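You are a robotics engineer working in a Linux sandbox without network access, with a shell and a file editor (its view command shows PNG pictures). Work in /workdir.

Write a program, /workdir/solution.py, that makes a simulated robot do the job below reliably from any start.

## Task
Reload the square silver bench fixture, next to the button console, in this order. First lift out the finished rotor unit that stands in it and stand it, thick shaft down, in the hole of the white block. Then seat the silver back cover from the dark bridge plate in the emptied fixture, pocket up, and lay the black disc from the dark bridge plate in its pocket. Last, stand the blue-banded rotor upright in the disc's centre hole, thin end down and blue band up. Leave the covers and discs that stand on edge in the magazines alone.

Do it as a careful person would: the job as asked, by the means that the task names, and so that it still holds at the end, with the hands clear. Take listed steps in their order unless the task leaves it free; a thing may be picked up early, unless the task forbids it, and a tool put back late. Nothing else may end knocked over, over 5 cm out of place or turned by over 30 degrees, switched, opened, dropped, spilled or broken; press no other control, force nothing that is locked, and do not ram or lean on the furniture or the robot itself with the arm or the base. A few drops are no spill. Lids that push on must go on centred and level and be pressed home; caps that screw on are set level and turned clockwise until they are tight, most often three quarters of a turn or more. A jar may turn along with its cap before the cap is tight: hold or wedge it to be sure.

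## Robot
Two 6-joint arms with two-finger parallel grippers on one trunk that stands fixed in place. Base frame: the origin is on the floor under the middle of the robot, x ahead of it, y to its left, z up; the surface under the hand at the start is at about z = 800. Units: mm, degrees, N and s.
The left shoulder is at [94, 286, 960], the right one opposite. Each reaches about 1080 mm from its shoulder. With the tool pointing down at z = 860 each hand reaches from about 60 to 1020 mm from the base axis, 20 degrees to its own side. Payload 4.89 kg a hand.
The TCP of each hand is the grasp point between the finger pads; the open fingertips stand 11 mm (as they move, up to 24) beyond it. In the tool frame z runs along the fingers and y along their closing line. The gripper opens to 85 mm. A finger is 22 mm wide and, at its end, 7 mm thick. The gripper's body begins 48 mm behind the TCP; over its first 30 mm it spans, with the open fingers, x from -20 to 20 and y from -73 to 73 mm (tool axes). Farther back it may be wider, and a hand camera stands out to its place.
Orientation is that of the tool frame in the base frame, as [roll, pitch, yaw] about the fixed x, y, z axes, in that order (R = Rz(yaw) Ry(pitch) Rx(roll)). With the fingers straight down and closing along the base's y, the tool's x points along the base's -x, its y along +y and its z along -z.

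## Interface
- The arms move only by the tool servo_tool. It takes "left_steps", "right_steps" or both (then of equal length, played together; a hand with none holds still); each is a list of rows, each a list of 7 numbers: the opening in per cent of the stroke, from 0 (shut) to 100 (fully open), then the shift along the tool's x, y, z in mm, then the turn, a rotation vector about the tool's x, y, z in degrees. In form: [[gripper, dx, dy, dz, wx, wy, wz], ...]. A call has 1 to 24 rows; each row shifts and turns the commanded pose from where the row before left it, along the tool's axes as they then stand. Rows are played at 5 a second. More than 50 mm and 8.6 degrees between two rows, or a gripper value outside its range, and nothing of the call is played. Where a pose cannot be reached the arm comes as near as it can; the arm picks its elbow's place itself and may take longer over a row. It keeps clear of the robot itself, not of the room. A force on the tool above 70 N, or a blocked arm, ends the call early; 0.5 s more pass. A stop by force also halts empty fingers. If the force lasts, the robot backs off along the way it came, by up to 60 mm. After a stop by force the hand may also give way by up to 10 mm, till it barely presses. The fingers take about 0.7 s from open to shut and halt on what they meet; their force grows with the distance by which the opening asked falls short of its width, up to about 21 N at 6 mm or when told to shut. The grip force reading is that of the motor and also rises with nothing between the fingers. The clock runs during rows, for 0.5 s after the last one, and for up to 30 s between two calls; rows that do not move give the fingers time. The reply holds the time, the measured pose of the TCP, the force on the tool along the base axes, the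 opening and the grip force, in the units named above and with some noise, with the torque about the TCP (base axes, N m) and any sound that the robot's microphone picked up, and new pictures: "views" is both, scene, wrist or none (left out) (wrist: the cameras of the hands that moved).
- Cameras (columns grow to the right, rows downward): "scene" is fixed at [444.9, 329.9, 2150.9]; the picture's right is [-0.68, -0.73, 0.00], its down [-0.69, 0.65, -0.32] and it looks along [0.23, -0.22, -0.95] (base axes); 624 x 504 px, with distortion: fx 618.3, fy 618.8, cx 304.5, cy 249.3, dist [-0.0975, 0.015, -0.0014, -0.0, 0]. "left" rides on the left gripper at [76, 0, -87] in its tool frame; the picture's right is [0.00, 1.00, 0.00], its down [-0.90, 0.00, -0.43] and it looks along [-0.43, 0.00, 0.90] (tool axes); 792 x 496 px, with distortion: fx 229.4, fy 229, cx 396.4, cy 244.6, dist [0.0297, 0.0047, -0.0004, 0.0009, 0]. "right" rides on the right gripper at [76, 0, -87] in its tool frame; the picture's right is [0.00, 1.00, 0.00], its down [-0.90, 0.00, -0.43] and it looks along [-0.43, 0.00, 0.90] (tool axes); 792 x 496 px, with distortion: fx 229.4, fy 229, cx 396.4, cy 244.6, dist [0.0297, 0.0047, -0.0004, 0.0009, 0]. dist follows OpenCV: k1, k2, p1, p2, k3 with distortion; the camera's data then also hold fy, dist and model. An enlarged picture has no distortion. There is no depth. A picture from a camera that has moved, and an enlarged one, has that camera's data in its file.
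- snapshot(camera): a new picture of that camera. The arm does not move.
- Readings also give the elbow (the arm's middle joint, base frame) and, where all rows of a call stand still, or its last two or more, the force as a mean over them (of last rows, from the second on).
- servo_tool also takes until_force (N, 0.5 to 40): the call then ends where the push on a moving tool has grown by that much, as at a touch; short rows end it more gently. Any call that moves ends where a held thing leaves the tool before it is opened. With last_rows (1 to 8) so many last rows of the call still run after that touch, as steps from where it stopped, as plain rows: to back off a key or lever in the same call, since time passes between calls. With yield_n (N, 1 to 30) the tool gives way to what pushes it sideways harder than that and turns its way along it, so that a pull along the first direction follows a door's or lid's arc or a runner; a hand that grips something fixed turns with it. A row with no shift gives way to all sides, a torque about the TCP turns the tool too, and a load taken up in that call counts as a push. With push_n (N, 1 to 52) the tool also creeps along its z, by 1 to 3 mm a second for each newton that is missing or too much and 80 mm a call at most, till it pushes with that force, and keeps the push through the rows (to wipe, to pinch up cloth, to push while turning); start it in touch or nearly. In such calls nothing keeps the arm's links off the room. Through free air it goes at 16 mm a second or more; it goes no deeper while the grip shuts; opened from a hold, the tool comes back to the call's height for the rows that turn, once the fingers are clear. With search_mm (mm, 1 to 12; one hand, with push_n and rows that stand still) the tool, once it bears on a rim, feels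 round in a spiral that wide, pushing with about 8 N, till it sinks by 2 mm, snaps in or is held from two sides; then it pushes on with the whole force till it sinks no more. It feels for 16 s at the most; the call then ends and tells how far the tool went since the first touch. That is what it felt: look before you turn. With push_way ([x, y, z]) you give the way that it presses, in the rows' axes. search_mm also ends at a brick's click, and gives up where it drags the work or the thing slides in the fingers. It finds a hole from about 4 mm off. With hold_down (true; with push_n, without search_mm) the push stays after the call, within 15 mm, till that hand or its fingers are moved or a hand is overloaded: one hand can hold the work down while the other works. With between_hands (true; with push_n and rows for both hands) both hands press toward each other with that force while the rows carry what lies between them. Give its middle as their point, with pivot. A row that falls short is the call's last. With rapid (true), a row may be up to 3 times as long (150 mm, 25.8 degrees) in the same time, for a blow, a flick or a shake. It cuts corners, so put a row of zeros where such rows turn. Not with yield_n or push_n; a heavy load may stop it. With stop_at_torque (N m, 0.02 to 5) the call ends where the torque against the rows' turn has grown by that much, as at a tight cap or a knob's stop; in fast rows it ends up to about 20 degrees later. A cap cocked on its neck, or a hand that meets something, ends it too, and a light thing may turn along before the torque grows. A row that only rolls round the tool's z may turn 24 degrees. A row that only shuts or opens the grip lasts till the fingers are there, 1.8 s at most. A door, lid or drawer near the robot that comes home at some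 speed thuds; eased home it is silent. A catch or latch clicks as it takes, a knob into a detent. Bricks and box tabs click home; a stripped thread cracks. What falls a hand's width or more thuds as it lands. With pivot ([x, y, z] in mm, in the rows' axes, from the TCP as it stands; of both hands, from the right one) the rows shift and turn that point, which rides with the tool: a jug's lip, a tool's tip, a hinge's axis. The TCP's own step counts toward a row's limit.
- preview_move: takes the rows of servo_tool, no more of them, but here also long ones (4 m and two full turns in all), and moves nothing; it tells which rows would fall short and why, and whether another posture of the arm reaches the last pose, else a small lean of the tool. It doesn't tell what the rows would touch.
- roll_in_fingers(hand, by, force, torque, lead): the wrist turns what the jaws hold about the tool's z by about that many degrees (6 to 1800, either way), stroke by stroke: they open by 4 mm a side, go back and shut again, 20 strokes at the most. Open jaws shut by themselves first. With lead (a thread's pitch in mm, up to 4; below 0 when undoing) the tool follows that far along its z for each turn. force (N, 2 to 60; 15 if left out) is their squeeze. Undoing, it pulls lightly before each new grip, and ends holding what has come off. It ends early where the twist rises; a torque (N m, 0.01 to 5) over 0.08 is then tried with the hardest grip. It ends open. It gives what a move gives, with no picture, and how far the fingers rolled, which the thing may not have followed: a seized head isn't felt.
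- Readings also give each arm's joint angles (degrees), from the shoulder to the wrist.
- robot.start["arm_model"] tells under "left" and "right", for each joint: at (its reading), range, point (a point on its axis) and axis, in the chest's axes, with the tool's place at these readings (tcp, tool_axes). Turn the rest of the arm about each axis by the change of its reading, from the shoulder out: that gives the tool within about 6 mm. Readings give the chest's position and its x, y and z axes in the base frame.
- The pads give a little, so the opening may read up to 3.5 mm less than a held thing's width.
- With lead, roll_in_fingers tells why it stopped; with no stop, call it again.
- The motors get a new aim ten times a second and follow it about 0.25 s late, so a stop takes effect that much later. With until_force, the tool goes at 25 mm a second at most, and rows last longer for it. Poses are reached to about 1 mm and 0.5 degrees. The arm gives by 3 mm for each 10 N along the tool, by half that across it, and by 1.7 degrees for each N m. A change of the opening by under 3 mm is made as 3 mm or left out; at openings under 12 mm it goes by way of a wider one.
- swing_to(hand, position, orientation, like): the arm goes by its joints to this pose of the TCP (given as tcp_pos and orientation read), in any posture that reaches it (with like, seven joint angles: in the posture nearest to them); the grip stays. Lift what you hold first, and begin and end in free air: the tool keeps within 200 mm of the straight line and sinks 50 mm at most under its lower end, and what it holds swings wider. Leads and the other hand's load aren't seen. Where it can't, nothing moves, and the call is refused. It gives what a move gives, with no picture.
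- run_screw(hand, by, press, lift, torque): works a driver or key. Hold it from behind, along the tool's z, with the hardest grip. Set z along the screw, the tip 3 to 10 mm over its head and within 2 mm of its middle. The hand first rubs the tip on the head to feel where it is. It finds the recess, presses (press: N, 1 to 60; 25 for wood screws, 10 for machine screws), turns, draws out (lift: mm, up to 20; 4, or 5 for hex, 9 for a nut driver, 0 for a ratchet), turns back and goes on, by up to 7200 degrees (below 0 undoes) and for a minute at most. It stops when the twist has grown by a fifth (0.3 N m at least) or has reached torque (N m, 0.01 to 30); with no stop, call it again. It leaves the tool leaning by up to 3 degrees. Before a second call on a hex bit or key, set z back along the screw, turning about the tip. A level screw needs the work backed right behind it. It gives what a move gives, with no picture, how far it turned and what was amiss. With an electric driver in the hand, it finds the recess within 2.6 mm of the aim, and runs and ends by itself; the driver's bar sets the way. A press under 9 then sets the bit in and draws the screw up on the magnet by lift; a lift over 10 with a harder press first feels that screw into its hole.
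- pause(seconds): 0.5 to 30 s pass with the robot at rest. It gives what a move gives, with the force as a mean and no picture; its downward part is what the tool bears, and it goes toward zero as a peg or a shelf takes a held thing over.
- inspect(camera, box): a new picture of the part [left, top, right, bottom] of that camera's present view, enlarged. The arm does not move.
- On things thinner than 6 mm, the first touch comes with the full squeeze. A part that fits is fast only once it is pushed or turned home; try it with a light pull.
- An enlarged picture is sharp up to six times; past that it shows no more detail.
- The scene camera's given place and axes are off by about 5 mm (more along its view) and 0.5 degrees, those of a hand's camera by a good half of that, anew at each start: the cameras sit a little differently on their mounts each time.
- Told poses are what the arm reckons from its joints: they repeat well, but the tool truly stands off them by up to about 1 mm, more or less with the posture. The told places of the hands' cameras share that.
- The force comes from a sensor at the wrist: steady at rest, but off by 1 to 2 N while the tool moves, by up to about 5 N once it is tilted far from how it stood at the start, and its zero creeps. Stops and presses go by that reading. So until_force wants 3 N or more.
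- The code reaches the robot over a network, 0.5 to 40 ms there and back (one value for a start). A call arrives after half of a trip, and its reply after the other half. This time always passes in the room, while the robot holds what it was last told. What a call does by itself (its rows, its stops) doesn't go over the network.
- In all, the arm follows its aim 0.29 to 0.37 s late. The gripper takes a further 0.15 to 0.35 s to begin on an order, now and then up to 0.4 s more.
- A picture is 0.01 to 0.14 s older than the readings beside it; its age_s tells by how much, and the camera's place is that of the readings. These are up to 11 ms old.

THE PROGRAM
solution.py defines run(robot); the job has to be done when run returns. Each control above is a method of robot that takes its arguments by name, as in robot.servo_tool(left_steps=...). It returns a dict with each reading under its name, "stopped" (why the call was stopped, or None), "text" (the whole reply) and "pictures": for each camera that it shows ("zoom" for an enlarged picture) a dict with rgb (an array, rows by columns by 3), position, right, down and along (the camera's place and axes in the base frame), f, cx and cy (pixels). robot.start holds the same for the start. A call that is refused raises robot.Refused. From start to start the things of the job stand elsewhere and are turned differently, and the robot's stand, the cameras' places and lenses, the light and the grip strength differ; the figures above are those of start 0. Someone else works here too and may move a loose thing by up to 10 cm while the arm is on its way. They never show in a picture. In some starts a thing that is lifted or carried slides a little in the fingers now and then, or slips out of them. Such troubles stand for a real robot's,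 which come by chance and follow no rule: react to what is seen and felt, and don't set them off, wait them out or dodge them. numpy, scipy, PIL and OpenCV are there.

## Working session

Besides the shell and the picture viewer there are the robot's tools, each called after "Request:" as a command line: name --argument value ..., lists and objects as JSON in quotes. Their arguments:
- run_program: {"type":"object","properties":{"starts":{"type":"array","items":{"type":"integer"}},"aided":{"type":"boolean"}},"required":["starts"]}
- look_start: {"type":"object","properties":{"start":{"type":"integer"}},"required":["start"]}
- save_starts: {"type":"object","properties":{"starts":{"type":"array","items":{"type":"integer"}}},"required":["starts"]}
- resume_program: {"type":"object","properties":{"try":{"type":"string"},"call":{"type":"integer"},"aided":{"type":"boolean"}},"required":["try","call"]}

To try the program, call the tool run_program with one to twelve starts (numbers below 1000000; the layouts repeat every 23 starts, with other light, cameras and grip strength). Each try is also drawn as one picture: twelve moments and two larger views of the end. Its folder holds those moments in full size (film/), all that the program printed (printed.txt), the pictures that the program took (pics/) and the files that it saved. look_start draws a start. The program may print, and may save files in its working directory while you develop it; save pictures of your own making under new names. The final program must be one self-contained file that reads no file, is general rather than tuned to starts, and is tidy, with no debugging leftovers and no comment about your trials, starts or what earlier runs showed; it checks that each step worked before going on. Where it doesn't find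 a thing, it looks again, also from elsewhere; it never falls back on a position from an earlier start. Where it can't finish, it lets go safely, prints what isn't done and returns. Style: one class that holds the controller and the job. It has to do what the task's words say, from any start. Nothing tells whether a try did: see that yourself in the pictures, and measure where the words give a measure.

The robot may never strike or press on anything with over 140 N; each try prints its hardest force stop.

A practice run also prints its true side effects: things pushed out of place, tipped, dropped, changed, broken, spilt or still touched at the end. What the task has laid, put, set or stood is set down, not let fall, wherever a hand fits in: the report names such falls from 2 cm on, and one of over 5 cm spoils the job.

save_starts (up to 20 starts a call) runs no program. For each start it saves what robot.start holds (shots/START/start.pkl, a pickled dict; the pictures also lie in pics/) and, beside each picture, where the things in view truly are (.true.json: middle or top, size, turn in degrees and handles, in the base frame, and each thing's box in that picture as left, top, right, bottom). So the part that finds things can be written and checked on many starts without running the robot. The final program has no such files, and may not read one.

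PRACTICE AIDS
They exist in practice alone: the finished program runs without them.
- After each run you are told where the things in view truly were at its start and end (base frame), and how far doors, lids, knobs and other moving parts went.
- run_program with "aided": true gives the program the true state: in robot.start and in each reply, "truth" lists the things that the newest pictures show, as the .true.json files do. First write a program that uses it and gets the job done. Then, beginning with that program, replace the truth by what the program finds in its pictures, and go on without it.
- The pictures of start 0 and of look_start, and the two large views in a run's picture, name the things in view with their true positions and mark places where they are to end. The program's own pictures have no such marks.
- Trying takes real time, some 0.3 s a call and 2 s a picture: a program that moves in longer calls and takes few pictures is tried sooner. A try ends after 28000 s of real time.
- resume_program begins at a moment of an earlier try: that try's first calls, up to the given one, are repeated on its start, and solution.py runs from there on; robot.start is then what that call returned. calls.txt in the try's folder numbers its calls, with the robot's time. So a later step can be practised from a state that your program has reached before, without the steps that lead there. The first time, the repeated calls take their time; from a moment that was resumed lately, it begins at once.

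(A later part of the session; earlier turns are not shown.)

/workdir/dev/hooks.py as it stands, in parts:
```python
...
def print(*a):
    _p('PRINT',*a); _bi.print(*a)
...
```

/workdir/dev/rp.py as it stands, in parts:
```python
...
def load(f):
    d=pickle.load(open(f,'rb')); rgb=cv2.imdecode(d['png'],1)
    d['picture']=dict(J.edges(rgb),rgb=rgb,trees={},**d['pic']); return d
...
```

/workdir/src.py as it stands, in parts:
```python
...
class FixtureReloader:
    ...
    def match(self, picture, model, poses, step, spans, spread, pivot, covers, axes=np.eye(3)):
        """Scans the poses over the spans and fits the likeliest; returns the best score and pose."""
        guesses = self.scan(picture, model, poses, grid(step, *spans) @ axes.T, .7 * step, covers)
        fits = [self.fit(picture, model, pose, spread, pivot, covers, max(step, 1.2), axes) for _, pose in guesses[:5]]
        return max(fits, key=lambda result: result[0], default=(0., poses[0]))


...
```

Request:
run_program --starts '[53,54,55,56,57,58]' --aided true

```text
start 53: the program ran to its end; ended at 768 s after 272 calls; force stops 0; side effects: none; picture: runs/032_start53/film.png
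truly, at the start (base frame, mm): pressed rotor unit middle [550.0, 75.0, 884.0], turned -90.0 degrees; unit stand well top [962.0, -270.0, 812.0], turned 60.0 degrees; back cover middle [1033.0, 180.0, 818.0], turned 3.0 degrees; bench fixture nest top [550.0, 75.0, 820.0], turned -90.0 degrees; inertia disc middle [923.0, 222.0, 810.0], turned -147.0 degrees; back cover pocket top [1033.0, 180.0, 819.0], turned -9.0 degrees; blue banded rotor middle [950.0, -120.0, 826.0], turned -90.0 degrees; inertia disc bore top [923.0, 222.0, 791.0], turned -159.0 degrees; back cover of the pressed unit middle [550.0, 75.0, 947.0], turned to 0.0 degrees (shut 0.0, open 360.0); counter reset button middle [522.0, -200.0, 839.0], slid to -0.0 (shut 0.0, open 4.0); press power switch middle [526.0, -250.0, 844.0], turned to 90.0 degrees (shut 0.0, open 90.0); press button middle [522.0, -150.0, 839.0], slid to -0.0 (shut 0.0, open 4.0); red emergency stop middle [565.0, -305.0, 858.0], slid to 0.0 (shut 0.0, open 8.0); back button middle [522.0, -100.0, 839.0], slid to -0.0 (shut 0.0, open 4.0); index button middle [522.0, -50.0, 839.0], slid to -0.0 (shut 0.0, open 4.0); green rack middle [545.0, -490.0, 811.0], turned -90.0 degrees
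truly, at the end (base frame, mm): pressed rotor unit middle [540.0, 390.0, 827.0], turned 35.0 degrees; unit stand well top [962.0, -270.0, 812.0], turned 60.0 degrees; back cover middle [1033.0, 180.0, 818.0], turned 3.0 degrees; bench fixture nest top [550.0, 75.0, 820.0], turned -90.0 degrees; inertia disc middle [923.0, 222.0, 810.0], turned -147.0 degrees; back cover pocket top [1033.0, 180.0, 819.0], turned -9.0 degrees; blue banded rotor middle [950.0, -120.0, 826.0], turned -90.0 degrees; inertia disc bore top [923.0, 222.0, 791.0], turned -159.0 degrees; back cover of the pressed unit middle [504.0, 440.0, 841.0], turned to 31595.0 degrees (shut 0.0, open 360.0); green rack middle [545.0, -490.0, 811.0], turned -90.0 degrees; red emergency stop middle [565.0, -305.0, 858.0], slid to 0.0 (shut 0.0, open 8.0); press power switch middle [526.0, -250.0, 844.0], turned to 90.0 degrees (shut 0.0, open 90.0); counter reset button middle [522.0, -200.0, 839.0], slid to -0.0 (shut 0.0, open 4.0); red reject tray middle [560.0, -710.0, 815.0], turned -90.0 degrees; press button middle [522.0, -150.0, 839.0], slid to -0.0 (shut 0.0, open 4.0); grey rag middle [340.0, -761.0, 801.0], its own corners [[238.0, -686.0, 801.0], [239.0, -690.0, 803.0], [440.0, -690.0, 802.0], [439.0, -689.0, 801.0]], 52% lying open
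truly, parts that move: back cover of the pressed unit turns from 0 (shut) to 360 (open) degrees: 0 at the start, -0.1 to 31595 on the way, 31595 at the end; counter reset button slides from 0 (shut) to 4 (open) mm: -0 at the start, -0 to -0 on the way, -0 at the end; press power switch turns from 0 (shut) to 90 (open) degrees: 90 at the start, 90 to 90 on the way, 90 at the end; press button slides from 0 (shut) to 4 (open) mm: -0 at the start, -0 to -0 on the way, -0 at the end; red emergency stop slides from 0 (shut) to 8 (open) mm: 0 at the start, 0 to 0 on the way, 0 at the end; back button slides from 0 (shut) to 4 (open) mm: -0 at the start, -0 to -0 on the way, -0 at the end; index button slides from 0 (shut) to 4 (open) mm: -0 at the start, -0 to -0 on the way, -0 at the end; turntable turns from 0 (shut) to 360 (open) degrees: -0 at the start, -0 to -0 on the way, -0 at the end
unit: it slipped out of the fingers; trying again
unit: it slipped out of the fingers; trying again
Not done (the unit is nowhere to be seen): unit into block, cover into fixture, disc into cover, rotor into disc

start 54: the program ran to its end; ended at 338 s after 251 calls; force stops 0; side effects: none; picture: runs/032_start54/film.png
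truly, at the start (base frame, mm): pressed rotor unit middle [550.0, 125.0, 884.0], turned -90.0 degrees; back cover middle [1055.0, 240.0, 818.0], turned -53.0 degrees; bench fixture nest top [550.0, 125.0, 820.0], turned -90.0 degrees; inertia disc middle [893.0, 85.0, 810.0], turned -25.0 degrees; back cover pocket top [1055.0, 240.0, 819.0], turned -65.0 degrees; blue banded rotor middle [950.0, -70.0, 826.0], turned -90.0 degrees; inertia disc bore top [893.0, 85.0, 791.0], turned -37.0 degrees; back cover of the pressed unit middle [550.0, 125.0, 947.0], turned to 0.0 degrees (shut 0.0, open 360.0); red emergency stop middle [565.0, -255.0, 858.0], slid to 0.0 (shut 0.0, open 8.0); press power switch middle [526.0, -200.0, 844.0], turned to 90.0 degrees (shut 0.0, open 90.0); counter reset button middle [522.0, -150.0, 839.0], slid to -0.0 (shut 0.0, open 4.0); press button middle [522.0, -100.0, 839.0], slid to -0.0 (shut 0.0, open 4.0); back button middle [522.0, -50.0, 839.0], slid to -0.0 (shut 0.0, open 4.0); green rack middle [545.0, -440.0, 811.0], turned -90.0 degrees; index button middle [522.0, 0.0, 839.0], slid to -0.0 (shut 0.0, open 4.0)
truly, at the end (base frame, mm): pressed rotor unit middle [1036.0, -217.0, 892.0], turned -96.0 degrees; unit stand well top [1035.0, -217.0, 812.0], turned 116.0 degrees; back cover middle [550.0, 125.0, 832.0], turned -90.0 degrees; bench fixture nest top [550.0, 125.0, 820.0], turned -90.0 degrees; inertia disc middle [550.0, 125.0, 837.0], turned -24.0 degrees; back cover pocket top [550.0, 125.0, 833.0], turned -102.0 degrees; blue banded rotor middle [550.0, 125.0, 898.0], turned -9.0 degrees; inertia disc bore top [550.0, 125.0, 818.0], turned -36.0 degrees; green rack middle [545.0, -440.0, 811.0], turned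 -90.0 degrees; red emergency stop middle [565.0, -255.0, 858.0], slid to 0.0 (shut 0.0, open 8.0); red reject tray middle [560.0, -660.0, 815.0], turned -90.0 degrees; press power switch middle [526.0, -200.0, 844.0], turned to 90.0 degrees (shut 0.0, open 90.0); grey rag middle [340.0, -711.0, 801.0], its own corners [[238.0, -636.0, 801.0], [239.0, -640.0, 803.0], [440.0, -640.0, 802.0], [439.0, -639.0, 801.0]], 52% lying open; counter reset button middle [522.0, -150.0, 839.0], slid to -0.0 (shut 0.0, open 4.0)
truly, parts that move: back cover of the pressed unit turns from 0 (shut) to 360 (open) degrees: 0 at the start, 0 to 0 on the way, 0 at the end; red emergency stop slides from 0 (shut) to 8 (open) mm: 0 at the start, 0 to 0 on the way, 0 at the end; press power switch turns from 0 (shut) to 90 (open) degrees: 90 at the start, 90 to 90 on the way, 90 at the end; counter reset button slides from 0 (shut) to 4 (open) mm: -0 at the start, -0 to -0 on the way, -0 at the end; press button slides from 0 (shut) to 4 (open) mm: -0 at the start, -0 to -0 on the way, -0 at the end; back button slides from 0 (shut) to 4 (open) mm: -0 at the start, -0 to -0 on the way, -0 at the end; index button slides from 0 (shut) to 4 (open) mm: -0 at the start, -0 to -0 on the way, -0 at the end
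Done: the unit stands in the block; cover, disc and rotor are in the fixture.

start 55: the program ran to its end; ended at 333 s after 248 calls; force stops 0; side effects: none; picture: runs/032_start55/film.png
truly, at the start (base frame, mm): pressed rotor unit middle [600.0, 75.0, 884.0], turned -90.0 degrees; unit stand well top [927.0, -294.0, 812.0], turned 111.0 degrees; back cover middle [1020.0, 56.0, 818.0], turned -108.0 degrees; bench fixture nest top [600.0, 75.0, 820.0], turned -90.0 degrees; inertia disc middle [873.0, 243.0, 810.0], turned 108.0 degrees; back cover pocket top [1020.0, 56.0, 819.0], turned -120.0 degrees; blue banded rotor middle [1000.0, -120.0, 826.0], turned -90.0 degrees; inertia disc bore top [873.0, 243.0, 791.0], turned 96.0 degrees; back cover of the pressed unit middle [600.0, 75.0, 947.0], turned to 0.0 degrees (shut 0.0, open 360.0); press button middle [572.0, -150.0, 839.0], slid to -0.0 (shut 0.0, open 4.0); back button middle [572.0, -100.0, 839.0], slid to -0.0 (shut 0.0, open 4.0); counter reset button middle [572.0, -200.0, 839.0], slid to -0.0 (shut 0.0, open 4.0); press power switch middle [576.0, -250.0, 844.0], turned to 90.0 degrees (shut 0.0, open 90.0); index button middle [572.0, -50.0, 839.0], slid to -0.0 (shut 0.0, open 4.0); red emergency stop middle [615.0, -305.0, 858.0], slid to 0.0 (shut 0.0, open 8.0); green rack middle [595.0, -490.0, 811.0], turned -90.0 degrees
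truly, at the end (base frame, mm): pressed rotor unit middle [928.0, -294.0, 892.0], turned -70.0 degrees; unit stand well top [927.0, -294.0, 812.0], turned 111.0 degrees; back cover middle [601.0, 74.0, 832.0], turned -90.0 degrees; bench fixture nest top [600.0, 75.0, 820.0], turned -90.0 degrees; inertia disc middle [601.0, 74.0, 837.0], turned 107.0 degrees; back cover pocket top [601.0, 74.0, 833.0], turned -102.0 degrees; blue banded rotor middle [602.0, 74.0, 898.0], turned -9.0 degrees; inertia disc bore top [601.0, 74.0, 818.0], turned 95.0 degrees; green rack middle [595.0, -490.0, 811.0], turned -90.0 degrees; red emergency stop middle [615.0, -305.0, 858.0], slid to 0.0 (shut 0.0, open 8.0); press power switch middle [576.0, -250.0, 844.0], turned to 90.0 degrees (shut 0.0, open 90.0); counter reset button middle [572.0, -200.0, 839.0], slid to -0.0 (shut 0.0, open 4.0); grey rag middle [390.0, -761.0, 801.0], its own corners [[288.0, -686.0, 801.0], [289.0, -690.0, 803.0], [490.0, -690.0, 802.0], [489.0, -689.0, 801.0]], 52% lying open; red reject tray middle [610.0, -710.0, 815.0], turned -90.0 degrees; press button middle [572.0, -150.0, 839.0], slid to -0.0 (shut 0.0, open 4.0)
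truly, parts that move: back cover of the pressed unit turns from 0 (shut) to 360 (open) degrees: 0 at the start, -2.8 to 0 on the way, -2.8 at the end; press button slides from 0 (shut) to 4 (open) mm: -0 at the start, -0 to -0 on the way, -0 at the end; back button slides from 0 (shut) to 4 (open) mm: -0 at the start, -0 to -0 on the way, -0 at the end; counter reset button slides from 0 (shut) to 4 (open) mm: -0 at the start, -0 to -0 on the way, -0 at the end; press power switch turns from 0 (shut) to 90 (open) degrees: 90 at the start, 90 to 90 on the way, 90 at the end; index button slides from 0 (shut) to 4 (open) mm: -0 at the start, -0 to -0 on the way, -0 at the end; red emergency stop slides from 0 (shut) to 8 (open) mm: 0 at the start, 0 to 0 on the way, 0 at the end
Done: the unit stands in the block; cover, disc and rotor are in the fixture.

start 56: the program ran to its end; ended at 313 s after 255 calls; force stops 0; side effects: none; picture: runs/032_start56/film.png
truly, at the start (base frame, mm): pressed rotor unit middle [550.0, 125.0, 884.0], turned -90.0 degrees; unit stand well top [954.0, -241.0, 812.0], turned 98.0 degrees; back cover middle [845.0, 105.0, 818.0], turned 20.0 degrees; bench fixture nest top [550.0, 125.0, 820.0], turned -90.0 degrees; inertia disc middle [858.0, 285.0, 810.0], turned 42.0 degrees; back cover pocket top [845.0, 105.0, 819.0], turned 8.0 degrees; blue banded rotor middle [950.0, -70.0, 826.0], turned -90.0 degrees; inertia disc bore top [858.0, 285.0, 791.0], turned 30.0 degrees; red emergency stop middle [565.0, -255.0, 858.0], slid to 0.0 (shut 0.0, open 8.0); press power switch middle [526.0, -200.0, 844.0], turned to 90.0 degrees (shut 0.0, open 90.0); counter reset button middle [522.0, -150.0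, 839.0], slid to -0.0 (shut 0.0, open 4.0); green rack middle [545.0, -440.0, 811.0], turned -90.0 degrees; press button middle [522.0, -100.0, 839.0], slid to -0.0 (shut 0.0, open 4.0); white unit stand middle [954.0, -241.0, 840.0], turned 98.0 degrees; back cover of the pressed unit middle [550.0, 125.0, 947.0], turned to 0.0 degrees (shut 0.0, open 360.0); back button middle [522.0, -50.0, 839.0], slid to -0.0 (shut 0.0, open 4.0)
truly, at the end (base frame, mm): pressed rotor unit middle [955.0, -241.0, 892.0], turned -98.0 degrees; unit stand well top [954.0, -241.0, 812.0], turned 98.0 degrees; back cover middle [550.0, 125.0, 832.0], turned 0.0 degrees; bench fixture nest top [550.0, 125.0, 820.0], turned -90.0 degrees; inertia disc middle [550.0, 126.0, 837.0], turned 44.0 degrees; back cover pocket top [550.0, 125.0, 833.0], turned -12.0 degrees; blue banded rotor middle [551.0, 125.0, 898.0], turned -9.0 degrees; inertia disc bore top [550.0, 126.0, 818.0], turned 32.0 degrees; green rack middle [545.0, -440.0, 811.0], turned -90.0 degrees; red emergency stop middle [565.0, -255.0, 858.0], slid to 0.0 (shut 0.0, open 8.0); red reject tray middle [560.0, -660.0, 815.0], turned -90.0 degrees; press power switch middle [526.0, -200.0, 844.0], turned to 90.0 degrees (shut 0.0, open 90.0); grey rag middle [340.0, -711.0, 801.0], its own corners [[238.0, -636.0, 801.0], [239.0, -640.0, 803.0], [440.0, -640.0, 802.0], [439.0, -639.0, 801.0]], 52% lying open; counter reset button middle [522.0, -150.0, 839.0], slid to -0.0 (shut 0.0, open 4.0)
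truly, parts that move: red emergency stop slides from 0 (shut) to 8 (open) mm: 0 at the start, 0 to 0 on the way, 0 at the end; press power switch turns from 0 (shut) to 90 (open) degrees: 90 at the start, 90 to 90 on the way, 90 at the end; counter reset button slides from 0 (shut) to 4 (open) mm: -0 at the start, -0 to -0 on the way, -0 at the end; press button slides from 0 (shut) to 4 (open) mm: -0 at the start, -0 to -0 on the way, -0 at the end; back cover of the pressed unit turns from 0 (shut) to 360 (open) degrees: 0 at the start, -0.2 to 0 on the way, -0.2 at the end; back button slides from 0 (shut) to 4 (open) mm: -0 at the start, -0 to -0 on the way, -0 at the end; index button slides from 0 (shut) to 4 (open) mm: -0 at the start, -0 to -0 on the way, -0 at the end
Done: the unit stands in the block; cover, disc and rotor are in the fixture.

start 57: the program ran to its end; ended at 405 s after 319 calls; force stops 0; side effects: none; picture: runs/032_start57/film.png
truly, at the start (base frame, mm): pressed rotor unit middle [600.0, 125.0, 884.0], turned -90.0 degrees; back cover middle [980.0, 82.0, 818.0], turned 131.0 degrees; bench fixture nest top [600.0, 125.0, 820.0], turned -90.0 degrees; inertia disc middle [881.0, 242.0, 810.0], turned 133.0 degrees; back cover pocket top [980.0, 82.0, 819.0], turned 119.0 degrees; blue banded rotor middle [1000.0, -70.0, 826.0], turned -90.0 degrees; inertia disc bore top [881.0, 242.0, 791.0], turned 121.0 degrees; press power switch middle [576.0, -200.0, 844.0], turned to 90.0 degrees (shut 0.0, open 90.0); red emergency stop middle [615.0, -255.0, 858.0], slid to 0.0 (shut 0.0, open 8.0); counter reset button middle [572.0, -150.0, 839.0], slid to -0.0 (shut 0.0, open 4.0); back cover of the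 pressed unit middle [600.0, 125.0, 947.0], turned to 0.0 degrees (shut 0.0, open 360.0); press button middle [572.0, -100.0, 839.0], slid to -0.0 (shut 0.0, open 4.0); back button middle [572.0, -50.0, 839.0], slid to -0.0 (shut 0.0, open 4.0); index button middle [572.0, 0.0, 839.0], slid to -0.0 (shut 0.0, open 4.0); green rack middle [595.0, -440.0, 811.0], turned -90.0 degrees
truly, at the end (base frame, mm): pressed rotor unit middle [1048.0, -222.0, 892.0], turned -79.0 degrees; unit stand well top [1048.0, -221.0, 812.0], turned -71.0 degrees; back cover middle [600.0, 125.0, 832.0], turned -180.0 degrees; bench fixture nest top [600.0, 125.0, 820.0], turned -90.0 degrees; inertia disc middle [600.0, 125.0, 837.0], turned 135.0 degrees; back cover pocket top [600.0, 125.0, 833.0], turned 168.0 degrees; blue banded rotor middle [599.0, 125.0, 898.0], turned 159.0 degrees; inertia disc bore top [600.0, 125.0, 818.0], turned 123.0 degrees; green rack middle [595.0, -440.0, 811.0], turned -90.0 degrees; red emergency stop middle [615.0, -255.0, 858.0], slid to 0.0 (shut 0.0, open 8.0); grey rag middle [390.0, -711.0, 801.0], its own corners [[288.0, -636.0, 801.0], [289.0, -640.0, 803.0], [490.0, -640.0, 802.0], [489.0, -639.0, 801.0]], 52% lying open; red reject tray middle [610.0, -660.0, 815.0], turned -90.0 degrees; press power switch middle [576.0, -200.0, 844.0], turned to 90.0 degrees (shut 0.0, open 90.0); counter reset button middle [572.0, -150.0, 839.0], slid to -0.0 (shut 0.0, open 4.0)
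truly, parts that move: press power switch turns from 0 (shut) to 90 (open) degrees: 90 at the start, 90 to 90 on the way, 90 at the end; red emergency stop slides from 0 (shut) to 8 (open) mm: 0 at the start, 0 to 0 on the way, 0 at the end; counter reset button slides from 0 (shut) to 4 (open) mm: -0 at the start, -0 to -0 on the way, -0 at the end; back cover of the pressed unit turns from 0 (shut) to 360 (open) degrees: 0 at the start, -1 to 5.3 on the way, 5.3 at the end; press button slides from 0 (shut) to 4 (open) mm: -0 at the start, -0 to -0 on the way, -0 at the end; back button slides from 0 (shut) to 4 (open) mm: -0 at the start, -0 to -0 on the way, -0 at the end; index button slides from 0 (shut) to 4 (open) mm: -0 at the start, -0 to -0 on the way, -0 at the end
rotor: it slipped out of the fingers; trying again
Done: the unit stands in the block; cover, disc and rotor are in the fixture.

start 58: the program ran to its end; ended at 329 s after 253 calls; force stops 0; side effects: none; picture: runs/032_start58/film.png
truly, at the start (base frame, mm): pressed rotor unit middle [600.0, 125.0, 884.0], turned -90.0 degrees; back cover middle [1072.0, 287.0, 818.0], turned 99.0 degrees; bench fixture nest top [600.0, 125.0, 820.0], turned -90.0 degrees; inertia disc middle [1036.0, 384.0, 810.0], turned -177.0 degrees; back cover pocket top [1072.0, 287.0, 819.0], turned 87.0 degrees; blue banded rotor middle [1000.0, -70.0, 826.0], turned -90.0 degrees; inertia disc bore top [1036.0, 384.0, 791.0], turned 171.0 degrees; red emergency stop middle [615.0, -255.0, 858.0], slid to 0.0 (shut 0.0, open 8.0); press power switch middle [576.0, -200.0, 844.0], turned to 90.0 degrees (shut 0.0, open 90.0); counter reset button middle [572.0, -150.0, 839.0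], slid to -0.0 (shut 0.0, open 4.0); press button middle [572.0, -100.0, 839.0], slid to -0.0 (shut 0.0, open 4.0); back button middle [572.0, -50.0, 839.0], slid to -0.0 (shut 0.0, open 4.0); back cover of the pressed unit middle [600.0, 125.0, 947.0], turned to 0.0 degrees (shut 0.0, open 360.0); index button middle [572.0, 0.0, 839.0], slid to -0.0 (shut 0.0, open 4.0); green rack middle [595.0, -440.0, 811.0], turned -90.0 degrees; white unit stand middle [1038.0, -203.0, 840.0], turned 125.0 degrees
truly, at the end (base frame, mm): pressed rotor unit middle [1037.0, -204.0, 892.0], turned -75.0 degrees; back cover middle [600.0, 124.0, 832.0], turned 90.0 degrees; bench fixture nest top [600.0, 125.0, 820.0], turned -90.0 degrees; inertia disc middle [599.0, 124.0, 837.0], turned -177.0 degrees; back cover pocket top [600.0, 124.0, 833.0], turned 78.0 degrees; blue banded rotor middle [599.0, 125.0, 898.0], turned 6.0 degrees; inertia disc bore top [599.0, 124.0, 818.0], turned 171.0 degrees; green rack middle [595.0, -440.0, 811.0], turned -90.0 degrees; red emergency stop middle [615.0, -255.0, 858.0], slid to 0.0 (shut 0.0, open 8.0); grey rag middle [390.0, -711.0, 801.0], its own corners [[288.0, -636.0, 801.0], [289.0, -640.0, 803.0], [490.0, -640.0, 802.0], [489.0, -639.0, 801.0]], 52% lying open; red reject tray middle [610.0, -660.0, 815.0], turned -90.0 degrees; press power switch middle [576.0, -200.0, 844.0], turned to 90.0 degrees (shut 0.0, open 90.0); counter reset button middle [572.0, -150.0, 839.0], slid to -0.0 (shut 0.0, open 4.0)
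truly, parts that move: red emergency stop slides from 0 (shut) to 8 (open) mm: 0 at the start, 0 to 0 on the way, 0 at the end; press power switch turns from 0 (shut) to 90 (open) degrees: 90 at the start, 90 to 90 on the way, 90 at the end; counter reset button slides from 0 (shut) to 4 (open) mm: -0 at the start, -0 to -0 on the way, -0 at the end; press button slides from 0 (shut) to 4 (open) mm: -0 at the start, -0 to -0 on the way, -0 at the end; back button slides from 0 (shut) to 4 (open) mm: -0 at the start, -0 to -0 on the way, -0 at the end; back cover of the pressed unit turns from 0 (shut) to 360 (open) degrees: 0 at the start, -1.3 to 0.1 on the way, -1.3 at the end; index button slides from 0 (shut) to 4 (open) mm: -0 at the start, -0 to -0 on the way, -0 at the end; turntable turns from 0 (shut) to 360 (open) degrees: -0 at the start, -0 to -0 on the way, -0 at the end
Done: the unit stands in the block; cover, disc and rotor are in the fixture.
```

View /workdir/runs/032_start53/film.png

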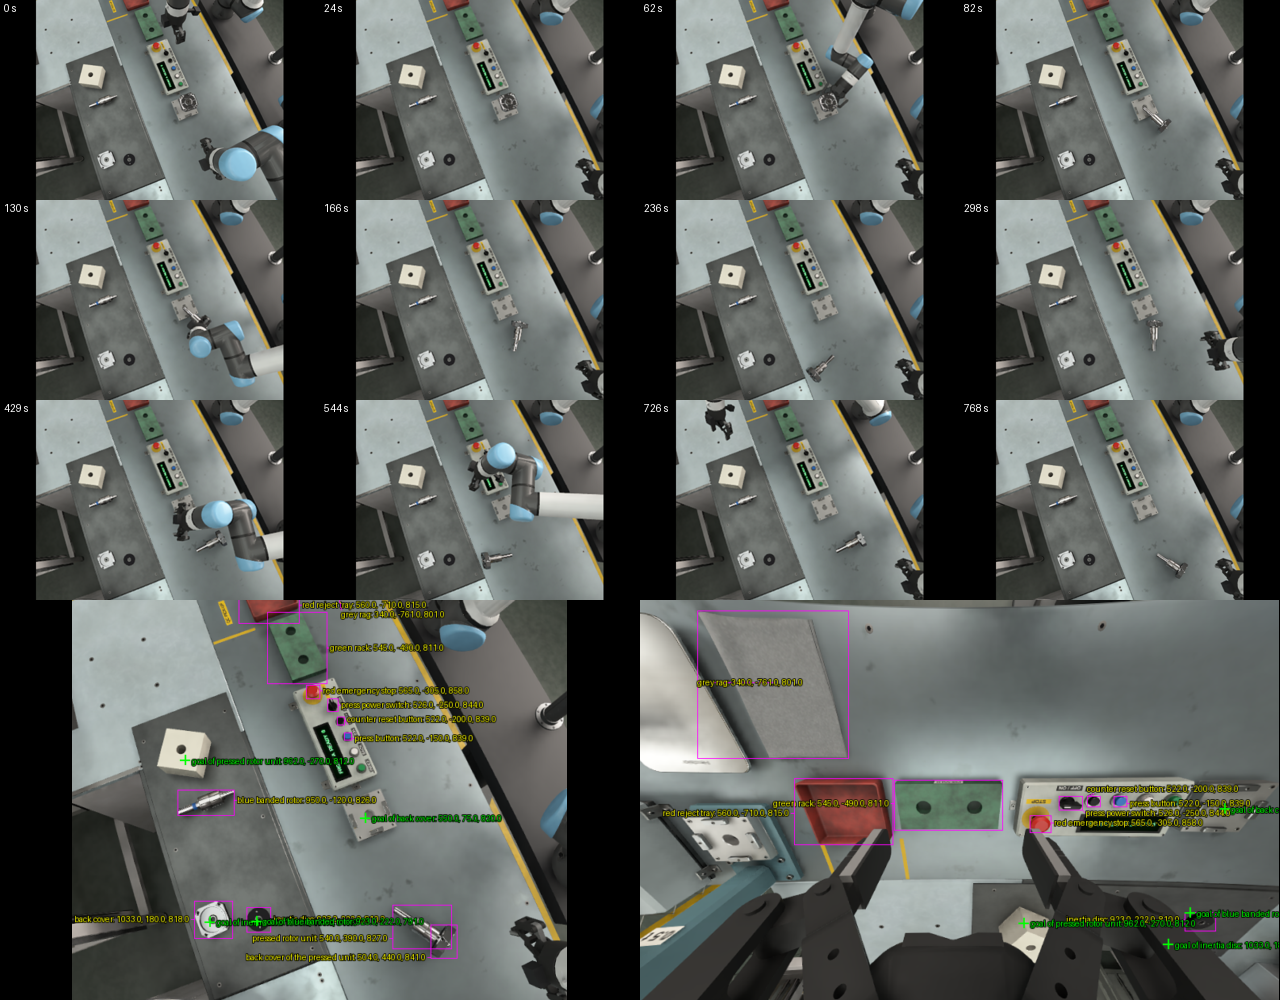

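```bash
cd /workdir && cut -c1-170 runs/032_start53/log.txt | head -120; wc -l runs/032_start53/log.txt
```

```text
  [001] t5  pads 0.89 at [ 434.8  470.2 1087.7]  (0.2s)
  [002] t11  pads 0.88 at [ 430.3 -471.7 1091.1]  (0.2s)
  search scene unit [ 590. -220.] [190. 240.] ['0.21 [ 566. -348.]'] 0.4s
  search scene unit [590. 260.] [190. 240.] ['0.51 [534.  72.]'] 0.6s
  search scene unit [ 970. -220.] [190. 240.] ['0.20 [ 906. -232.]'] 0.4s
  search scene unit [970. 260.] [190. 240.] ['0.33 [998. 184.]'] 0.6s
  [003] t11 s:wide unit 0.48 at [535.9  71.7 803. ] err [-14.2  -3.3  -1. ] tilt 0.0/0 (0.3s)
  [004] t11 s:wide unit 0.48 at [536.   72.2 803. ] err [-13.9  -2.8  -1. ] tilt 0.0/0 (0.3s)
  [005] t11 s:wide unit 0.26 at [983.  176.1 803. ] err [433.1 101.1  -1. ] tilt 0.0/0 (0.3s)
  [006] t11 s:wide unit 0.27 at [991.6 177.  803. ] err [441.5 102.   -1. ] tilt 0.0/0 (0.3s)
  [007] t11 s:wide unit 0.42 at [809.8 391.8 803. ] err [259.8 316.6  -1. ] tilt 0.1/0 (0.3s)
  [008] t19 l:wide fixture 0.57 at [549.8  76.  800.3] err [-0.1  1.   0.3] tilt 0.1/None (0.4s)
  search scene block [ 539.9 -244. ] [190. 240.] ['0.37 [ 552. -412.]'] 0.4s
  search scene block [539.8 236. ] [190. 240.] ['0.24 [560.  80.]'] 0.4s
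  search scene block [ 919.9 -244. ] [190. 240.] ['0.52 [ 964. -276.]'] 0.4s
  search scene block [919.8 236. ] [190. 240.] ['0.31 [852. 308.]'] 0.4s
  [009] t24 s:wide block 0.74 at [ 963.7 -273.8  803.6] err [ 1.7 -3.8 -2.4] tilt 0.2/None (0.2s)
  search scene rotor [ 539.9 -244. ] [190. 240.] ['0.32 [ 515. -182.]'] 1.4s
  search scene rotor [539.8 236. ] [190. 240.] ['0.22 [522.  62.]'] 1.9s
  search scene rotor [ 919.9 -244. ] [190. 240.] ['0.37 [ 952. -124.]'] 1.2s
  search scene rotor [919.8 236. ] [190. 240.] ['0.18 [808. 392.]'] 1.8s
  [010] t24 s:wide rotor 0.46 at [ 871.4 -122.6  823.2] err [ 1.4 -2.1 -3. ] tilt 90.1/90 (0.4s)
  search scene cover [ 539.9 -244. ] [190. 240.] ['0.20 [527. -44.]'] 0.6s
  search scene cover [539.8 236. ] [190. 240.] ['0.19 [512.  20.]'] 0.6s
  search scene cover [ 919.9 -244. ] [190. 240.] ['0.13 [ 744. -436.]'] 0.4s
  search scene cover [919.8 236. ] [190. 240.] ['0.60 [1036.  180.]'] 0.5s
  [011] t24 s:wide cover 0.59 at [1035.9  181.   802.8] err [ 2.9  1.  -3.2] tilt 0.1/0 (0.3s)
  search scene disc [ 539.9 -244. ] [190. 240.] ['0.21 [ 574. -284.]'] 0.2s
  search scene disc [539.8 236. ] [190. 240.] ['0.09 [504. 424.]'] 0.2s
  search scene disc [ 919.9 -244. ] [190. 240.] ['0.16 [ 937. -195.]'] 0.1s
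  search scene disc [919.8 236. ] [190. 240.] ['0.74 [924. 224.]'] 0.2s
  [012] t24 s:wide disc 0.67 at [925.2 223.7 802.4] err [ 2.2  1.7 -3.3] tilt 0.0/0 (0.1s)
  [013] t40 r:wide block 0.90 at [ 961.8 -270.8  806.1] err [-0.2 -0.8  0.1] tilt 0.0/None (0.4s)
  [014] t48 r:wide unit 0.48 at [549.5  73.3 803.7] err [ 0.  -1.1 -0.3] tilt 0.6/0 (0.5s)
  [015] t48 r:wide unit 0.42 at [546.6  70.9 800.6] err [ 5.3  2.9 -4.2] tilt 8.0/0 (1.2s)
MOVE unit t48
PICK unit right [25.2 65.  -0. ] grip at [-3.6 -2.  84.9]
  [016] t55 r:exact unit 0.43 at [550.7  74.7 803.6] err [ 0.6 -0.3 -0.4] tilt 0.0/0 (0.6s)
  [017] t66 r:held spindle 0.42 at [550.2  74.7 803.6] err [ 0.1 -0.3 -0.4] tilt 0.1/0 (0.2s)
  [018] t66 r:held spindle 0.41 at [549.1  74.1 803.3] err [-0.6 -0.7 -0.7] tilt 0.3/0 (0.4s)
RELEASE unit off seat [-411.3  345.3   33.8] slant 0.1 tool [25.4 64.8 -0.1] F [-0.8, -0.7, 1.4]
PRINT unit: it slipped out of the fingers; trying again
  [019] t80 s:wide block 0.81 at [ 963.  -272.6  806.3] err [ 1.1 -2.5  0.3] tilt 0.3/None (0.3s)
  [020] t80 s:wide rotor 0.44 at [ 871.4 -122.5  823.2] err [ 1.4 -2.1 -2.9] tilt 90.1/90 (0.4s)
  [021] t80 s:wide cover 0.60 at [1035.9  181.   802.8] err [ 2.9  1.  -3.2] tilt 0.1/0 (0.4s)
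  [022] t80 s:wide disc 0.67 at [925.2 223.7 802.5] err [ 2.2  1.7 -3.2] tilt 0.0/0 (0.1s)
  search scene unit [550.3  74.5] [40 40] ['0.32 [582. 102.]'] 4.4s
  search scene unit [518.7 121.6] [ 85. 128.] ['0.37 [527. 154.]'] 8.4s
  [023] t80 s:wide unit 0.51 at [560.4  81.2 847.8] err [ 1.   2.8 14. ] tilt 87.0/88 (0.9s)
  [024] t80 s:wide unit 0.51 at [560.3  81.2 847.6] err [ 0.9  2.8 13.7] tilt 87.1/88 (0.9s)
  [025] t80 s:wide unit 0.40 at [525.   49.6 803.4] err [ 20.5 -83.4  40.3] tilt 20.5/88 (0.5s)
  [026] t80 s:wide unit 0.24 at [583.7 107.9 803. ] err [ 57.7 -43.1  45. ] tilt 0.0/88 (0.4s)
  [027] t80 s:wide unit 0.23 at [585.4  84.1 803. ] err [ 59.5 -66.9  45. ] tilt 0.1/88 (0.4s)
  [028] t102 l:wide unit 0.60 at [558.6  78.3 834.8] err [-0.7  0.  -0.4] tilt 88.0/88 (1.4s)
  [029] t114 r:wide block 0.91 at [ 962.1 -270.5  806. ] err [ 0.1 -0.5 -0. ] tilt 0.1/None (0.4s)
MOVE unit t114
PICK unit left [-61.3   7.1 -24.2] grip at [-4.1 -1.8 99.8]
  [030] t131 l:exact unit 0.60 at [559.9  79.3 835.3] err [-0.2  0.6  0.3] tilt 87.9/88 (0.5s)
  [031] t141 l:held unit 0.59 at [560.2  79.  835.2] err [-0.   0.3  0.2] tilt 87.9/88 (0.5s)
  [032] t141 l:held unit 0.59 at [560.2  79.  835.2] err [-0.   0.3  0.1] tilt 87.9/88 (3.3s)
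RELEASE unit off seat [-385.8  564.6   62.7] slant 19.5 tool [ 44.5 -60.7  -5.3] F [2.5, 2.6, 2.9]
PRINT unit: it slipped out of the fingers; trying again
  [033] t167 s:wide block 0.81 at [ 963.1 -272.6  806.2] err [ 1.1 -2.6  0.2] tilt 0.2/None (0.3s)
  [034] t167 s:wide rotor 0.44 at [ 871.4 -122.5  823.1] err [ 1.4 -2.1 -2.9] tilt 90.1/90 (0.4s)
  [035] t167 s:wide cover 0.60 at [1035.9  181.   802.8] err [ 2.9  1.  -3.2] tilt 0.1/0 (0.3s)
  [036] t167 s:wide disc 0.66 at [925.2 223.7 802.5] err [ 2.2  1.7 -3.2] tilt 0.0/0 (0.2s)
  search scene unit [556.5 276.3] [40 40] ['0.17 [596. 276.]'] 4.5s
  search scene unit [521.7  56.5] [66. 64.] ['0.29 [556.  18.]'] 5.8s
  search scene unit [687.6 266.9] [93. 71.] ['0.57 [660. 255.]'] 6.8s
  [037] t167 s:wide unit 0.02 at [577.8 320.7 814.2] err [127.5 -54.8   7.5] tilt 74.6/77 (0.8s)
  [038] t167 s:wide unit 0.02 at [573.7 315.7 811.8] err [126.7 -55.9   6.1] tilt 73.8/77 (1.0s)
  [039] t167 s:wide unit 0.03 at [596.9 302.8 891.6] err [102.4  12.2  40.5] tilt 106.8/77 (0.9s)
  [040] t167 s:wide unit 0.03 at [586.6 288.1 858.8] err [49.9 10.1 25.9] tilt 94.2/77 (0.8s)
  [041] t167 s:wide unit 0.16 at [616.3 304.8 923.1] err [-0.2  2.4 51.8] tilt 122.7/77 (0.8s)
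  search scene unit [ 539.9 -244. ] [190. 240.] ['0.28 [592. -20.]'] 6.0s
  search scene unit [539.8 236. ] [190. 240.] ['0.31 [508. 352.]'] 9.1s
  search scene unit [ 919.9 -244. ] [190. 240.] ['0.23 [1044. -212.]'] 5.6s
  search scene unit [919.8 236. ] [190. 240.] ['0.35 [828. 468.]'] 9.7s
  [042] t167 s:wide unit 0.03 at [821.7 445.  802.8] err [268.7 208.   54.8] tilt 0.0/77 (0.4s)
  [043] t167 s:wide unit 0.32 at [1005.9  180.3  802.8] err [428.8 -48.7  54.8] tilt 0.1/77 (0.6s)
  [044] t167 s:wide unit 0.25 at [997.3 179.9 802.8] err [420.3 -49.1  54.8] tilt 0.0/77 (0.5s)
  [045] t167 s:wide unit 0.01 at [600.2 302.1 824.3] err [-107.    91.4   10.3] tilt 79.9/77 (0.9s)
  [046] t167 s:wide unit 0.01 at [605.2 312.  821.8] err [-135.8   83.7    8.5] tilt 79.4/77 (0.9s)
  [047] t231 l:wide unit 0.25 at [1034.   169.9  823.9] err [ 517.8 -107.2   75.8] tilt 1.6/77 (0.7s)
  [048] t231 l:wide unit 0.22 at [1042.8  157.4  803.1] err [ 511.3 -115.1   53. ] tilt 13.1/77 (1.4s)
  search scene unit [ 476.5 -324. ] [127. 160.] ['0.27 [ 580. -259.]'] 2.8s
  search scene unit [476.5  -4. ] [127. 160.] ['0.27 [ 544. -101.]'] 2.6s
  search scene unit [476.5 316. ] [127. 160.] ['0.36 [556. 236.]'] 2.6s
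  search scene unit [ 729.9 -324. ] [127. 160.] ['0.24 [ 742. -460.]'] 2.7s
  search scene unit [729.8  -4. ] [127. 160.] ['0.24 [ 632. -140.]'] 2.8s
  search scene unit [729.8 316. ] [127. 160.] ['0.23 [806. 328.]'] 2.9s
  search scene unit [ 983.2 -324. ] [127. 160.] ['0.24 [1042. -218.]'] 3.0s
  search scene unit [983.2  -4. ] [127. 160.] ['0.26 [ 959. -104.]'] 2.7s
  search scene unit [983.2 316. ] [127. 160.] ['0.32 [1023.  172.]'] 2.7s
  [049] t238 s:wide unit 0.02 at [582.2 285.5 819.3] err [  33.4 -140.4    8.8] tilt 77.4/77 (1.0s)
  [050] t238 s:wide unit 0.02 at [583.3 287.8 818. ] err [  41.1 -141.1    8.1] tilt 77.0/77 (1.0s)
  [051] t238 s:wide unit 0.26 at [1012.7  168.8  961.1] err [499.6 -80.7  54.5] tilt 169.2/77 (0.9s)
  [052] t238 s:wide unit 0.00 at [986.4 460.  818.1] err [493.2 208.    8.1] tilt 77.0/77 (0.6s)
  [053] t238 s:wide unit 0.00 at [992.4 486.  818.1] err [465.2 238.    8.1] tilt 77.0/77 (0.6s)
  search left unit [556.5 276.3] [110 110] ['0.38 [652. 376.]'] 7.5s
  [054] t270 l:wide unit 0.06 at [625.1 371.5 846.3] err [ 78.1 184.1  32.4] tilt 79.8/77 (1.5s)
  [055] t270 l:wide unit 0.07 at [603.8 362.2 818.1] err [ 48.8 167.7  31.8] tilt 58.6/77 (4.5s)
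  [056] t270 l:wide unit 0.06 at [624.5 369.8 846.7] err [139.9  13.3  33.7] tilt 79.2/77 (1.5s)
  [057] t270 l:wide unit 0.06 at [619.1 371.  793.7] err [124.1   1.2  14.9] tilt 52.1/77 (4.6s)
  [058] t270 l:wide unit 0.06 at [689.3 361.8 976.9] err [ 15.1 116.8  70.7] tilt 167.5/77 (1.5s)
  [059] t270 l:wide unit 0.08 at [659.9 366.  977.7] err [ 24.9 115.4  79.2] tilt 151.8/77 (4.7s)
  search left unit [476.5 356. ] [127. 120.] ['0.44 [556. 236.]'] 7.4s
  [060] t298 l:wide unit 0.09 at [546.  287.9 834.7] err [  -7.4 -169.1   24.7] tilt 77.0/77 (1.6s)
  [061] t298 l:wide unit 0.06 at [552.9 282.7 856.6] err [  -2.9 -175.6   32. ] tilt 87.5/77 (4.9s)
  [062] t298 l:wide unit 0.09 at [549.6 283.8 841.8] err [  -6.6 -171.9   33.1] tilt 76.0/77 (1.5s)
  [063] t298 l:wide unit 0.06 at [570.6 288.1 806.7] err [  18.9 -164.5   10.8] tilt 66.3/77 (4.8s)
  search left unit [476.5 116. ] [127. 120.] ['0.43 [589. 228.]'] 6.8s
  [064] t321 l:wide unit 0.05 at [574.5 273.3 826. ] err [  36.4 -185.4   15.4] tilt 77.5/77 (1.3s)
  [065] t321 l:wide unit 0.05 at [562.5 278.1 842.5] err [  32.  -182.6   21.3] tilt 85.1/77 (4.3s)
  [066] t321 l:wide unit 0.17 at [613.3 321.3 832.4] err [-45.5 -13.2  26.2] tilt 74.2/77 (1.4s)
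  [067] t321 l:wide unit 0.18 at [605.3 316.6 826.4] err [-49.1 -15.1  26.8] tilt 69.2/77 (4.2s)
  [068] t321 l:wide unit 0.12 at [574.5  45.9 836.7] err [  21.2 -254.    27.9] tilt 76.2/76 (1.3s)
  [069] t321 l:wide unit 0.10 at [561.3  26.4 860.2] err [  25.1 -266.1   26.5] tilt 94.1/76 (4.4s)
  [070] t321 l:wide unit 0.09 at [589.9  54.9 817.7] err [-121.6 -154.6    8.7] tilt 76.3/77 (1.4s)
  [071] t321 l:wide unit 0.10 at [597.8  69.3 807. ] err [-122.6 -149.4   10.2] tilt 67.0/77 (4.3s)
234 runs/032_start53/log.txt
```

```bash
cd /workdir && python3 - <<'E'
import pickle,glob,re,numpy as np
T={}
for l in open('runs/032_start53/log.txt'):
    m=re.match(r'\s+\[(\d+)\] t(\d+)',l)
    if m: T[int(m[1])]=int(m[2])
last=None
for n in sorted(T):
    d=pickle.load(open('runs/032_start53/m%03d.pkl'%n,'rb'))
    t=d['truth'].get('pressed rotor unit'); c=d['truth'].get('back cover of the pressed unit')
    if t and t['centre']!=last:
        last=t['centre']; print(n,T[n],t['centre'],t.get('tilt'),t.get('turn',t.get('yaw')), c and c.get('centre'))
print(t,c)
E
sed -n 60,140p runs/032_start53/calls.txt | cut -c1-110
```

```text
1 5 [550.0, 75.0, 884.0] 0 -90.0 [550.0, 75.0, 947.0]
19 80 [526.0, 151.0, 838.0] 88 -154.0 [499.0, 208.0, 840.0]
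33 167 [632.0, 235.0, 828.0] 77 -173.0 [653.0, 178.0, 842.0]
34 167 [648.0, 244.0, 827.0] 77 -172.0 [679.0, 191.0, 842.0]
35 167 [666.0, 260.0, 828.0] 77 156.0 [679.0, 191.0, 842.0]
36 167 [677.0, 276.0, 828.0] 77 97.0 [729.0, 244.0, 842.0]
37 167 [504.0, 320.0, 828.0] 77 119.0 [443.0, 323.0, 842.0]
39 167 [552.0, 240.0, 828.0] 77 142.0 [520.0, 187.0, 842.0]
40 167 [599.0, 228.0, 827.0] 77 140.0 [598.0, 167.0, 842.0]
41 167 [644.0, 241.0, 828.0] 77 49.0 [673.0, 187.0, 843.0]
42 167 [553.0, 237.0, 828.0] 77 -175.0 [522.0, 185.0, 842.0]
43 167 [577.0, 229.0, 828.0] 77 179.0 [561.0, 169.0, 842.0]
45 167 [632.0, 234.0, 828.0] 77 -162.0 [653.0, 177.0, 843.0]
46 167 [672.0, 266.0, 828.0] 77 -147.0 [653.0, 177.0, 843.0]
47 231 [514.0, 277.0, 828.0] 77 59.0 [653.0, 177.0, 843.0]
49 238 [512.0, 357.0, 828.0] 77 152.0 [458.0, 385.0, 842.0]
51 238 [526.0, 257.0, 828.0] 77 125.0 [478.0, 220.0, 842.0]
52 238 [568.0, 230.0, 828.0] 77 136.0 [546.0, 173.0, 842.0]
53 238 [602.0, 226.0, 828.0] 77 61.0 [602.0, 165.0, 842.0]
54 270 [615.0, 227.0, 828.0] 77 -161.0 [625.0, 167.0, 842.0]
56 270 [552.0, 397.0, 828.0] 77 107.0 [526.0, 452.0, 842.0]
58 270 [671.0, 262.0, 828.0] 77 34.0 [718.0, 223.0, 843.0]
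60 298 [532.0, 382.0, 828.0] 77 43.0 [491.0, 428.0, 842.0]
64 321 [530.0, 381.0, 828.0] 77 24.0 [488.0, 426.0, 842.0]
66 321 [667.0, 258.0, 828.0] 77 -129.0 [712.0, 216.0, 842.0]
68 321 [522.0, 371.0, 828.0] 76 121.0 [474.0, 409.0, 843.0]
70 321 [681.0, 281.0, 828.0] 77 54.0 [474.0, 409.0, 843.0]
72 321 [507.0, 342.0, 828.0] 77 -101.0 [450.0, 362.0, 842.0]
74 361 [685.0, 293.0, 828.0] 77 -36.0 [744.0, 273.0, 842.0]
76 361 [507.0, 339.0, 828.0] 77 -111.0 [448.0, 357.0, 842.0]
78 361 [687.0, 300.0, 828.0] 77 91.0 [746.0, 286.0, 842.0]
80 361 [506.0, 337.0, 827.0] 77 58.0 [447.0, 354.0, 842.0]
82 361 [688.0, 319.0, 828.0] 77 -90.0 [749.0, 317.0, 842.0]
84 398 [542.0, 391.0, 827.0] 77 23.0 [510.0, 443.0, 842.0]
86 398 [658.0, 249.0, 828.0] 77 -132.0 [698.0, 202.0, 842.0]
88 398 [515.0, 361.0, 827.0] 77 122.0 [463.0, 394.0, 842.0]
90 398 [685.0, 298.0, 827.0] 77 64.0 [745.0, 282.0, 842.0]
92 398 [503.0, 302.0, 828.0] 77 -83.0 [442.0, 296.0, 842.0]
94 440 [651.0, 388.0, 827.0] 77 -42.0 [691.0, 435.0, 841.0]
96 440 [643.0, 236.0, 828.0] 77 -165.0 [691.0, 435.0, 841.0]
98 440 [510.0, 348.0, 828.0] 77 58.0 [454.0, 373.0, 843.0]
100 440 [667.0, 373.0, 828.0] 77 -67.0 [716.0, 409.0, 842.0]
102 440 [571.0, 225.0, 827.0] 77 155.0 [552.0, 167.0, 842.0]
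104 490 [573.0, 225.0, 828.0] 77 77.0 [730.0, 389.0, 842.0]
106 490 [578.0, 406.0, 828.0] 77 -11.0 [570.0, 466.0, 842.0]
110 490 [583.0, 406.0, 828.0] 77 141.0 [576.0, 467.0, 842.0]
112 490 [633.0, 230.0, 828.0] 77 14.0 [653.0, 172.0, 842.0]
114 526 [690.0, 329.0, 828.0] 77 99.0 [653.0, 172.0, 842.0]
116 526 [623.0, 405.0, 828.0] 77 83.0 [653.0, 172.0, 842.0]
118 526 [528.0, 375.0, 828.0] 77 44.0 [653.0, 172.0, 842.0]
120 526 [690.0, 303.0, 828.0] 77 -98.0 [653.0, 172.0, 842.0]
122 526 [507.0, 305.0, 827.0] 77 123.0 [653.0, 172.0, 842.0]
124 562 [612.0, 406.0, 828.0] 77 169.0 [653.0, 172.0, 842.0]
126 562 [631.0, 229.0, 828.0] 77 27.0 [651.0, 171.0, 842.0]
128 562 [519.0, 363.0, 828.0] 77 -107.0 [651.0, 171.0, 842.0]
130 562 [679.0, 271.0, 828.0] 77 -141.0 [732.0, 239.0, 842.0]
132 562 [510.0, 341.0, 828.0] 77 71.0 [732.0, 239.0, 842.0]
134 610 [507.0, 319.0, 827.0] 77 56.0 [446.0, 325.0, 842.0]
136 610 [691.0, 323.0, 828.0] 77 -87.0 [752.0, 325.0, 843.0]
138 610 [510.0, 295.0, 828.0] 77 133.0 [449.0, 285.0, 842.0]
142 610 [519.0, 271.0, 828.0] 77 -60.0 [464.0, 244.0, 842.0]
144 649 [676.0, 366.0, 828.0] 77 -42.0 [729.0, 397.0, 842.0]
146 649 [565.0, 229.0, 827.0] 77 -161.0 [539.0, 173.0, 842.0]
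148 649 [535.0, 382.0, 828.0] 77 55.0 [495.0, 428.0, 842.0]
150 649 [682.0, 356.0, 828.0] 77 -64.0 [738.0, 380.0, 842.0]
152 649 [642.0, 236.0, 828.0] 77 -176.0 [738.0, 380.0, 842.0]
154 697 [511.0, 350.0, 827.0] 77 -164.0 [455.0, 375.0, 842.0]
158 697 [611.0, 225.0, 828.0] 77 102.0 [455.0, 375.0, 842.0]
160 697 [563.0, 402.0, 828.0] 77 11.0 [543.0, 460.0, 842.0]
162 697 [625.0, 229.0, 827.0] 77 -150.0 [543.0, 460.0, 842.0]
164 728 [579.0, 409.0, 828.0] 77 -17.0 [570.0, 470.0, 842.0]
166 728 [634.0, 234.0, 827.0] 77 -160.0 [655.0, 177.0, 842.0]
168 728 [531.0, 383.0, 828.0] 77 54.0 [490.0, 428.0, 842.0]
170 728 [674.0, 267.0, 827.0] 77 -9.0 [490.0, 428.0, 842.0]
172 728 [506.0, 333.0, 827.0] 77 -115.0 [446.0, 346.0, 842.0]
{'name': 'pressed rotor unit', 'centre': [506.0, 333.0, 827.0], 'size': [59.0, 59.0, 160.0], 'yaw': -115.0, 'tilt': 77, 'foot_top_z': [768.0, 886.0]} {'name': 'back cover of the pressed unit', 'centre': [446.0, 346.0, 842.0], 'moves': 'turns', 'axis': [-0.95, 0.2, 0.23], 'pivot': [437.0, 348.0, 844.0], 'now': 31098.1, 'shut_open': [0.0, 360.0]}
60 68.2 s servo_tool
61 70.7 s pause
62 72.2 s servo_tool
63 73.2 s servo_tool
64 75.8 s servo_tool
65 79.0 s servo_tool
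66 79.8 s servo_tool
67 80.5 s servo_tool
68 80.6 s inspect
69 80.9 s inspect
70 81.3 s inspect
71 81.7 s inspect
72 81.9 s snapshot
73 81.9 s inspect
74 86.4 s inspect
75 94.8 s inspect
76 96.8 s inspect
77 97.3 s inspect
78 97.7 s inspect
79 100.4 s servo_tool
80 101.2 s servo_tool
81 102.0 s servo_tool
82 102.0 s inspect
83 105.8 s servo_tool
84 106.6 s servo_tool
85 107.4 s servo_tool
86 111.4 s servo_tool
87 113.0 s servo_tool
88 113.8 s servo_tool
89 113.8 s inspect
90 123.5 s servo_tool
91 124.3 s servo_tool
92 125.1 s servo_tool
93 127.9 s servo_tool
94 129.5 s servo_tool
95 130.3 s servo_tool
96 131.1 s servo_tool
97 131.1 s inspect
98 132.5 s servo_tool
99 133.3 s servo_tool
100 136.3 s servo_tool
101 137.1 s servo_tool
102 137.9 s servo_tool
103 139.8 s servo_tool
104 140.8 s servo_tool
105 140.8 s inspect
106 146.4 s servo_tool
107 148.0 s servo_tool
108 149.6 s servo_tool
109 155.4 s servo_tool
110 157.9 s pause
111 159.4 s servo_tool
112 160.4 s servo_tool
113 163.0 s servo_tool
114 165.7 s servo_tool
115 166.5 s servo_tool
116 167.3 s servo_tool
117 167.3 s inspect
118 167.7 s inspect
119 168.1 s inspect
120 168.5 s inspect
121 168.7 s snapshot
122 168.8 s inspect
123 173.3 s inspect
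124 179.1 s inspect
125 185.9 s inspect
126 187.8 s inspect
127 188.7 s inspect
128 189.6 s inspect
129 190.5 s inspect
130 196.4 s inspect
131 205.6 s inspect
132 211.2 s inspect
133 220.9 s inspect
134 221.4 s inspect
135 222.5 s inspect
136 223.4 s inspect
137 228.4 s servo_tool
138 230.1 s servo_tool
139 230.8 s servo_tool
140 230.8 s inspect
```

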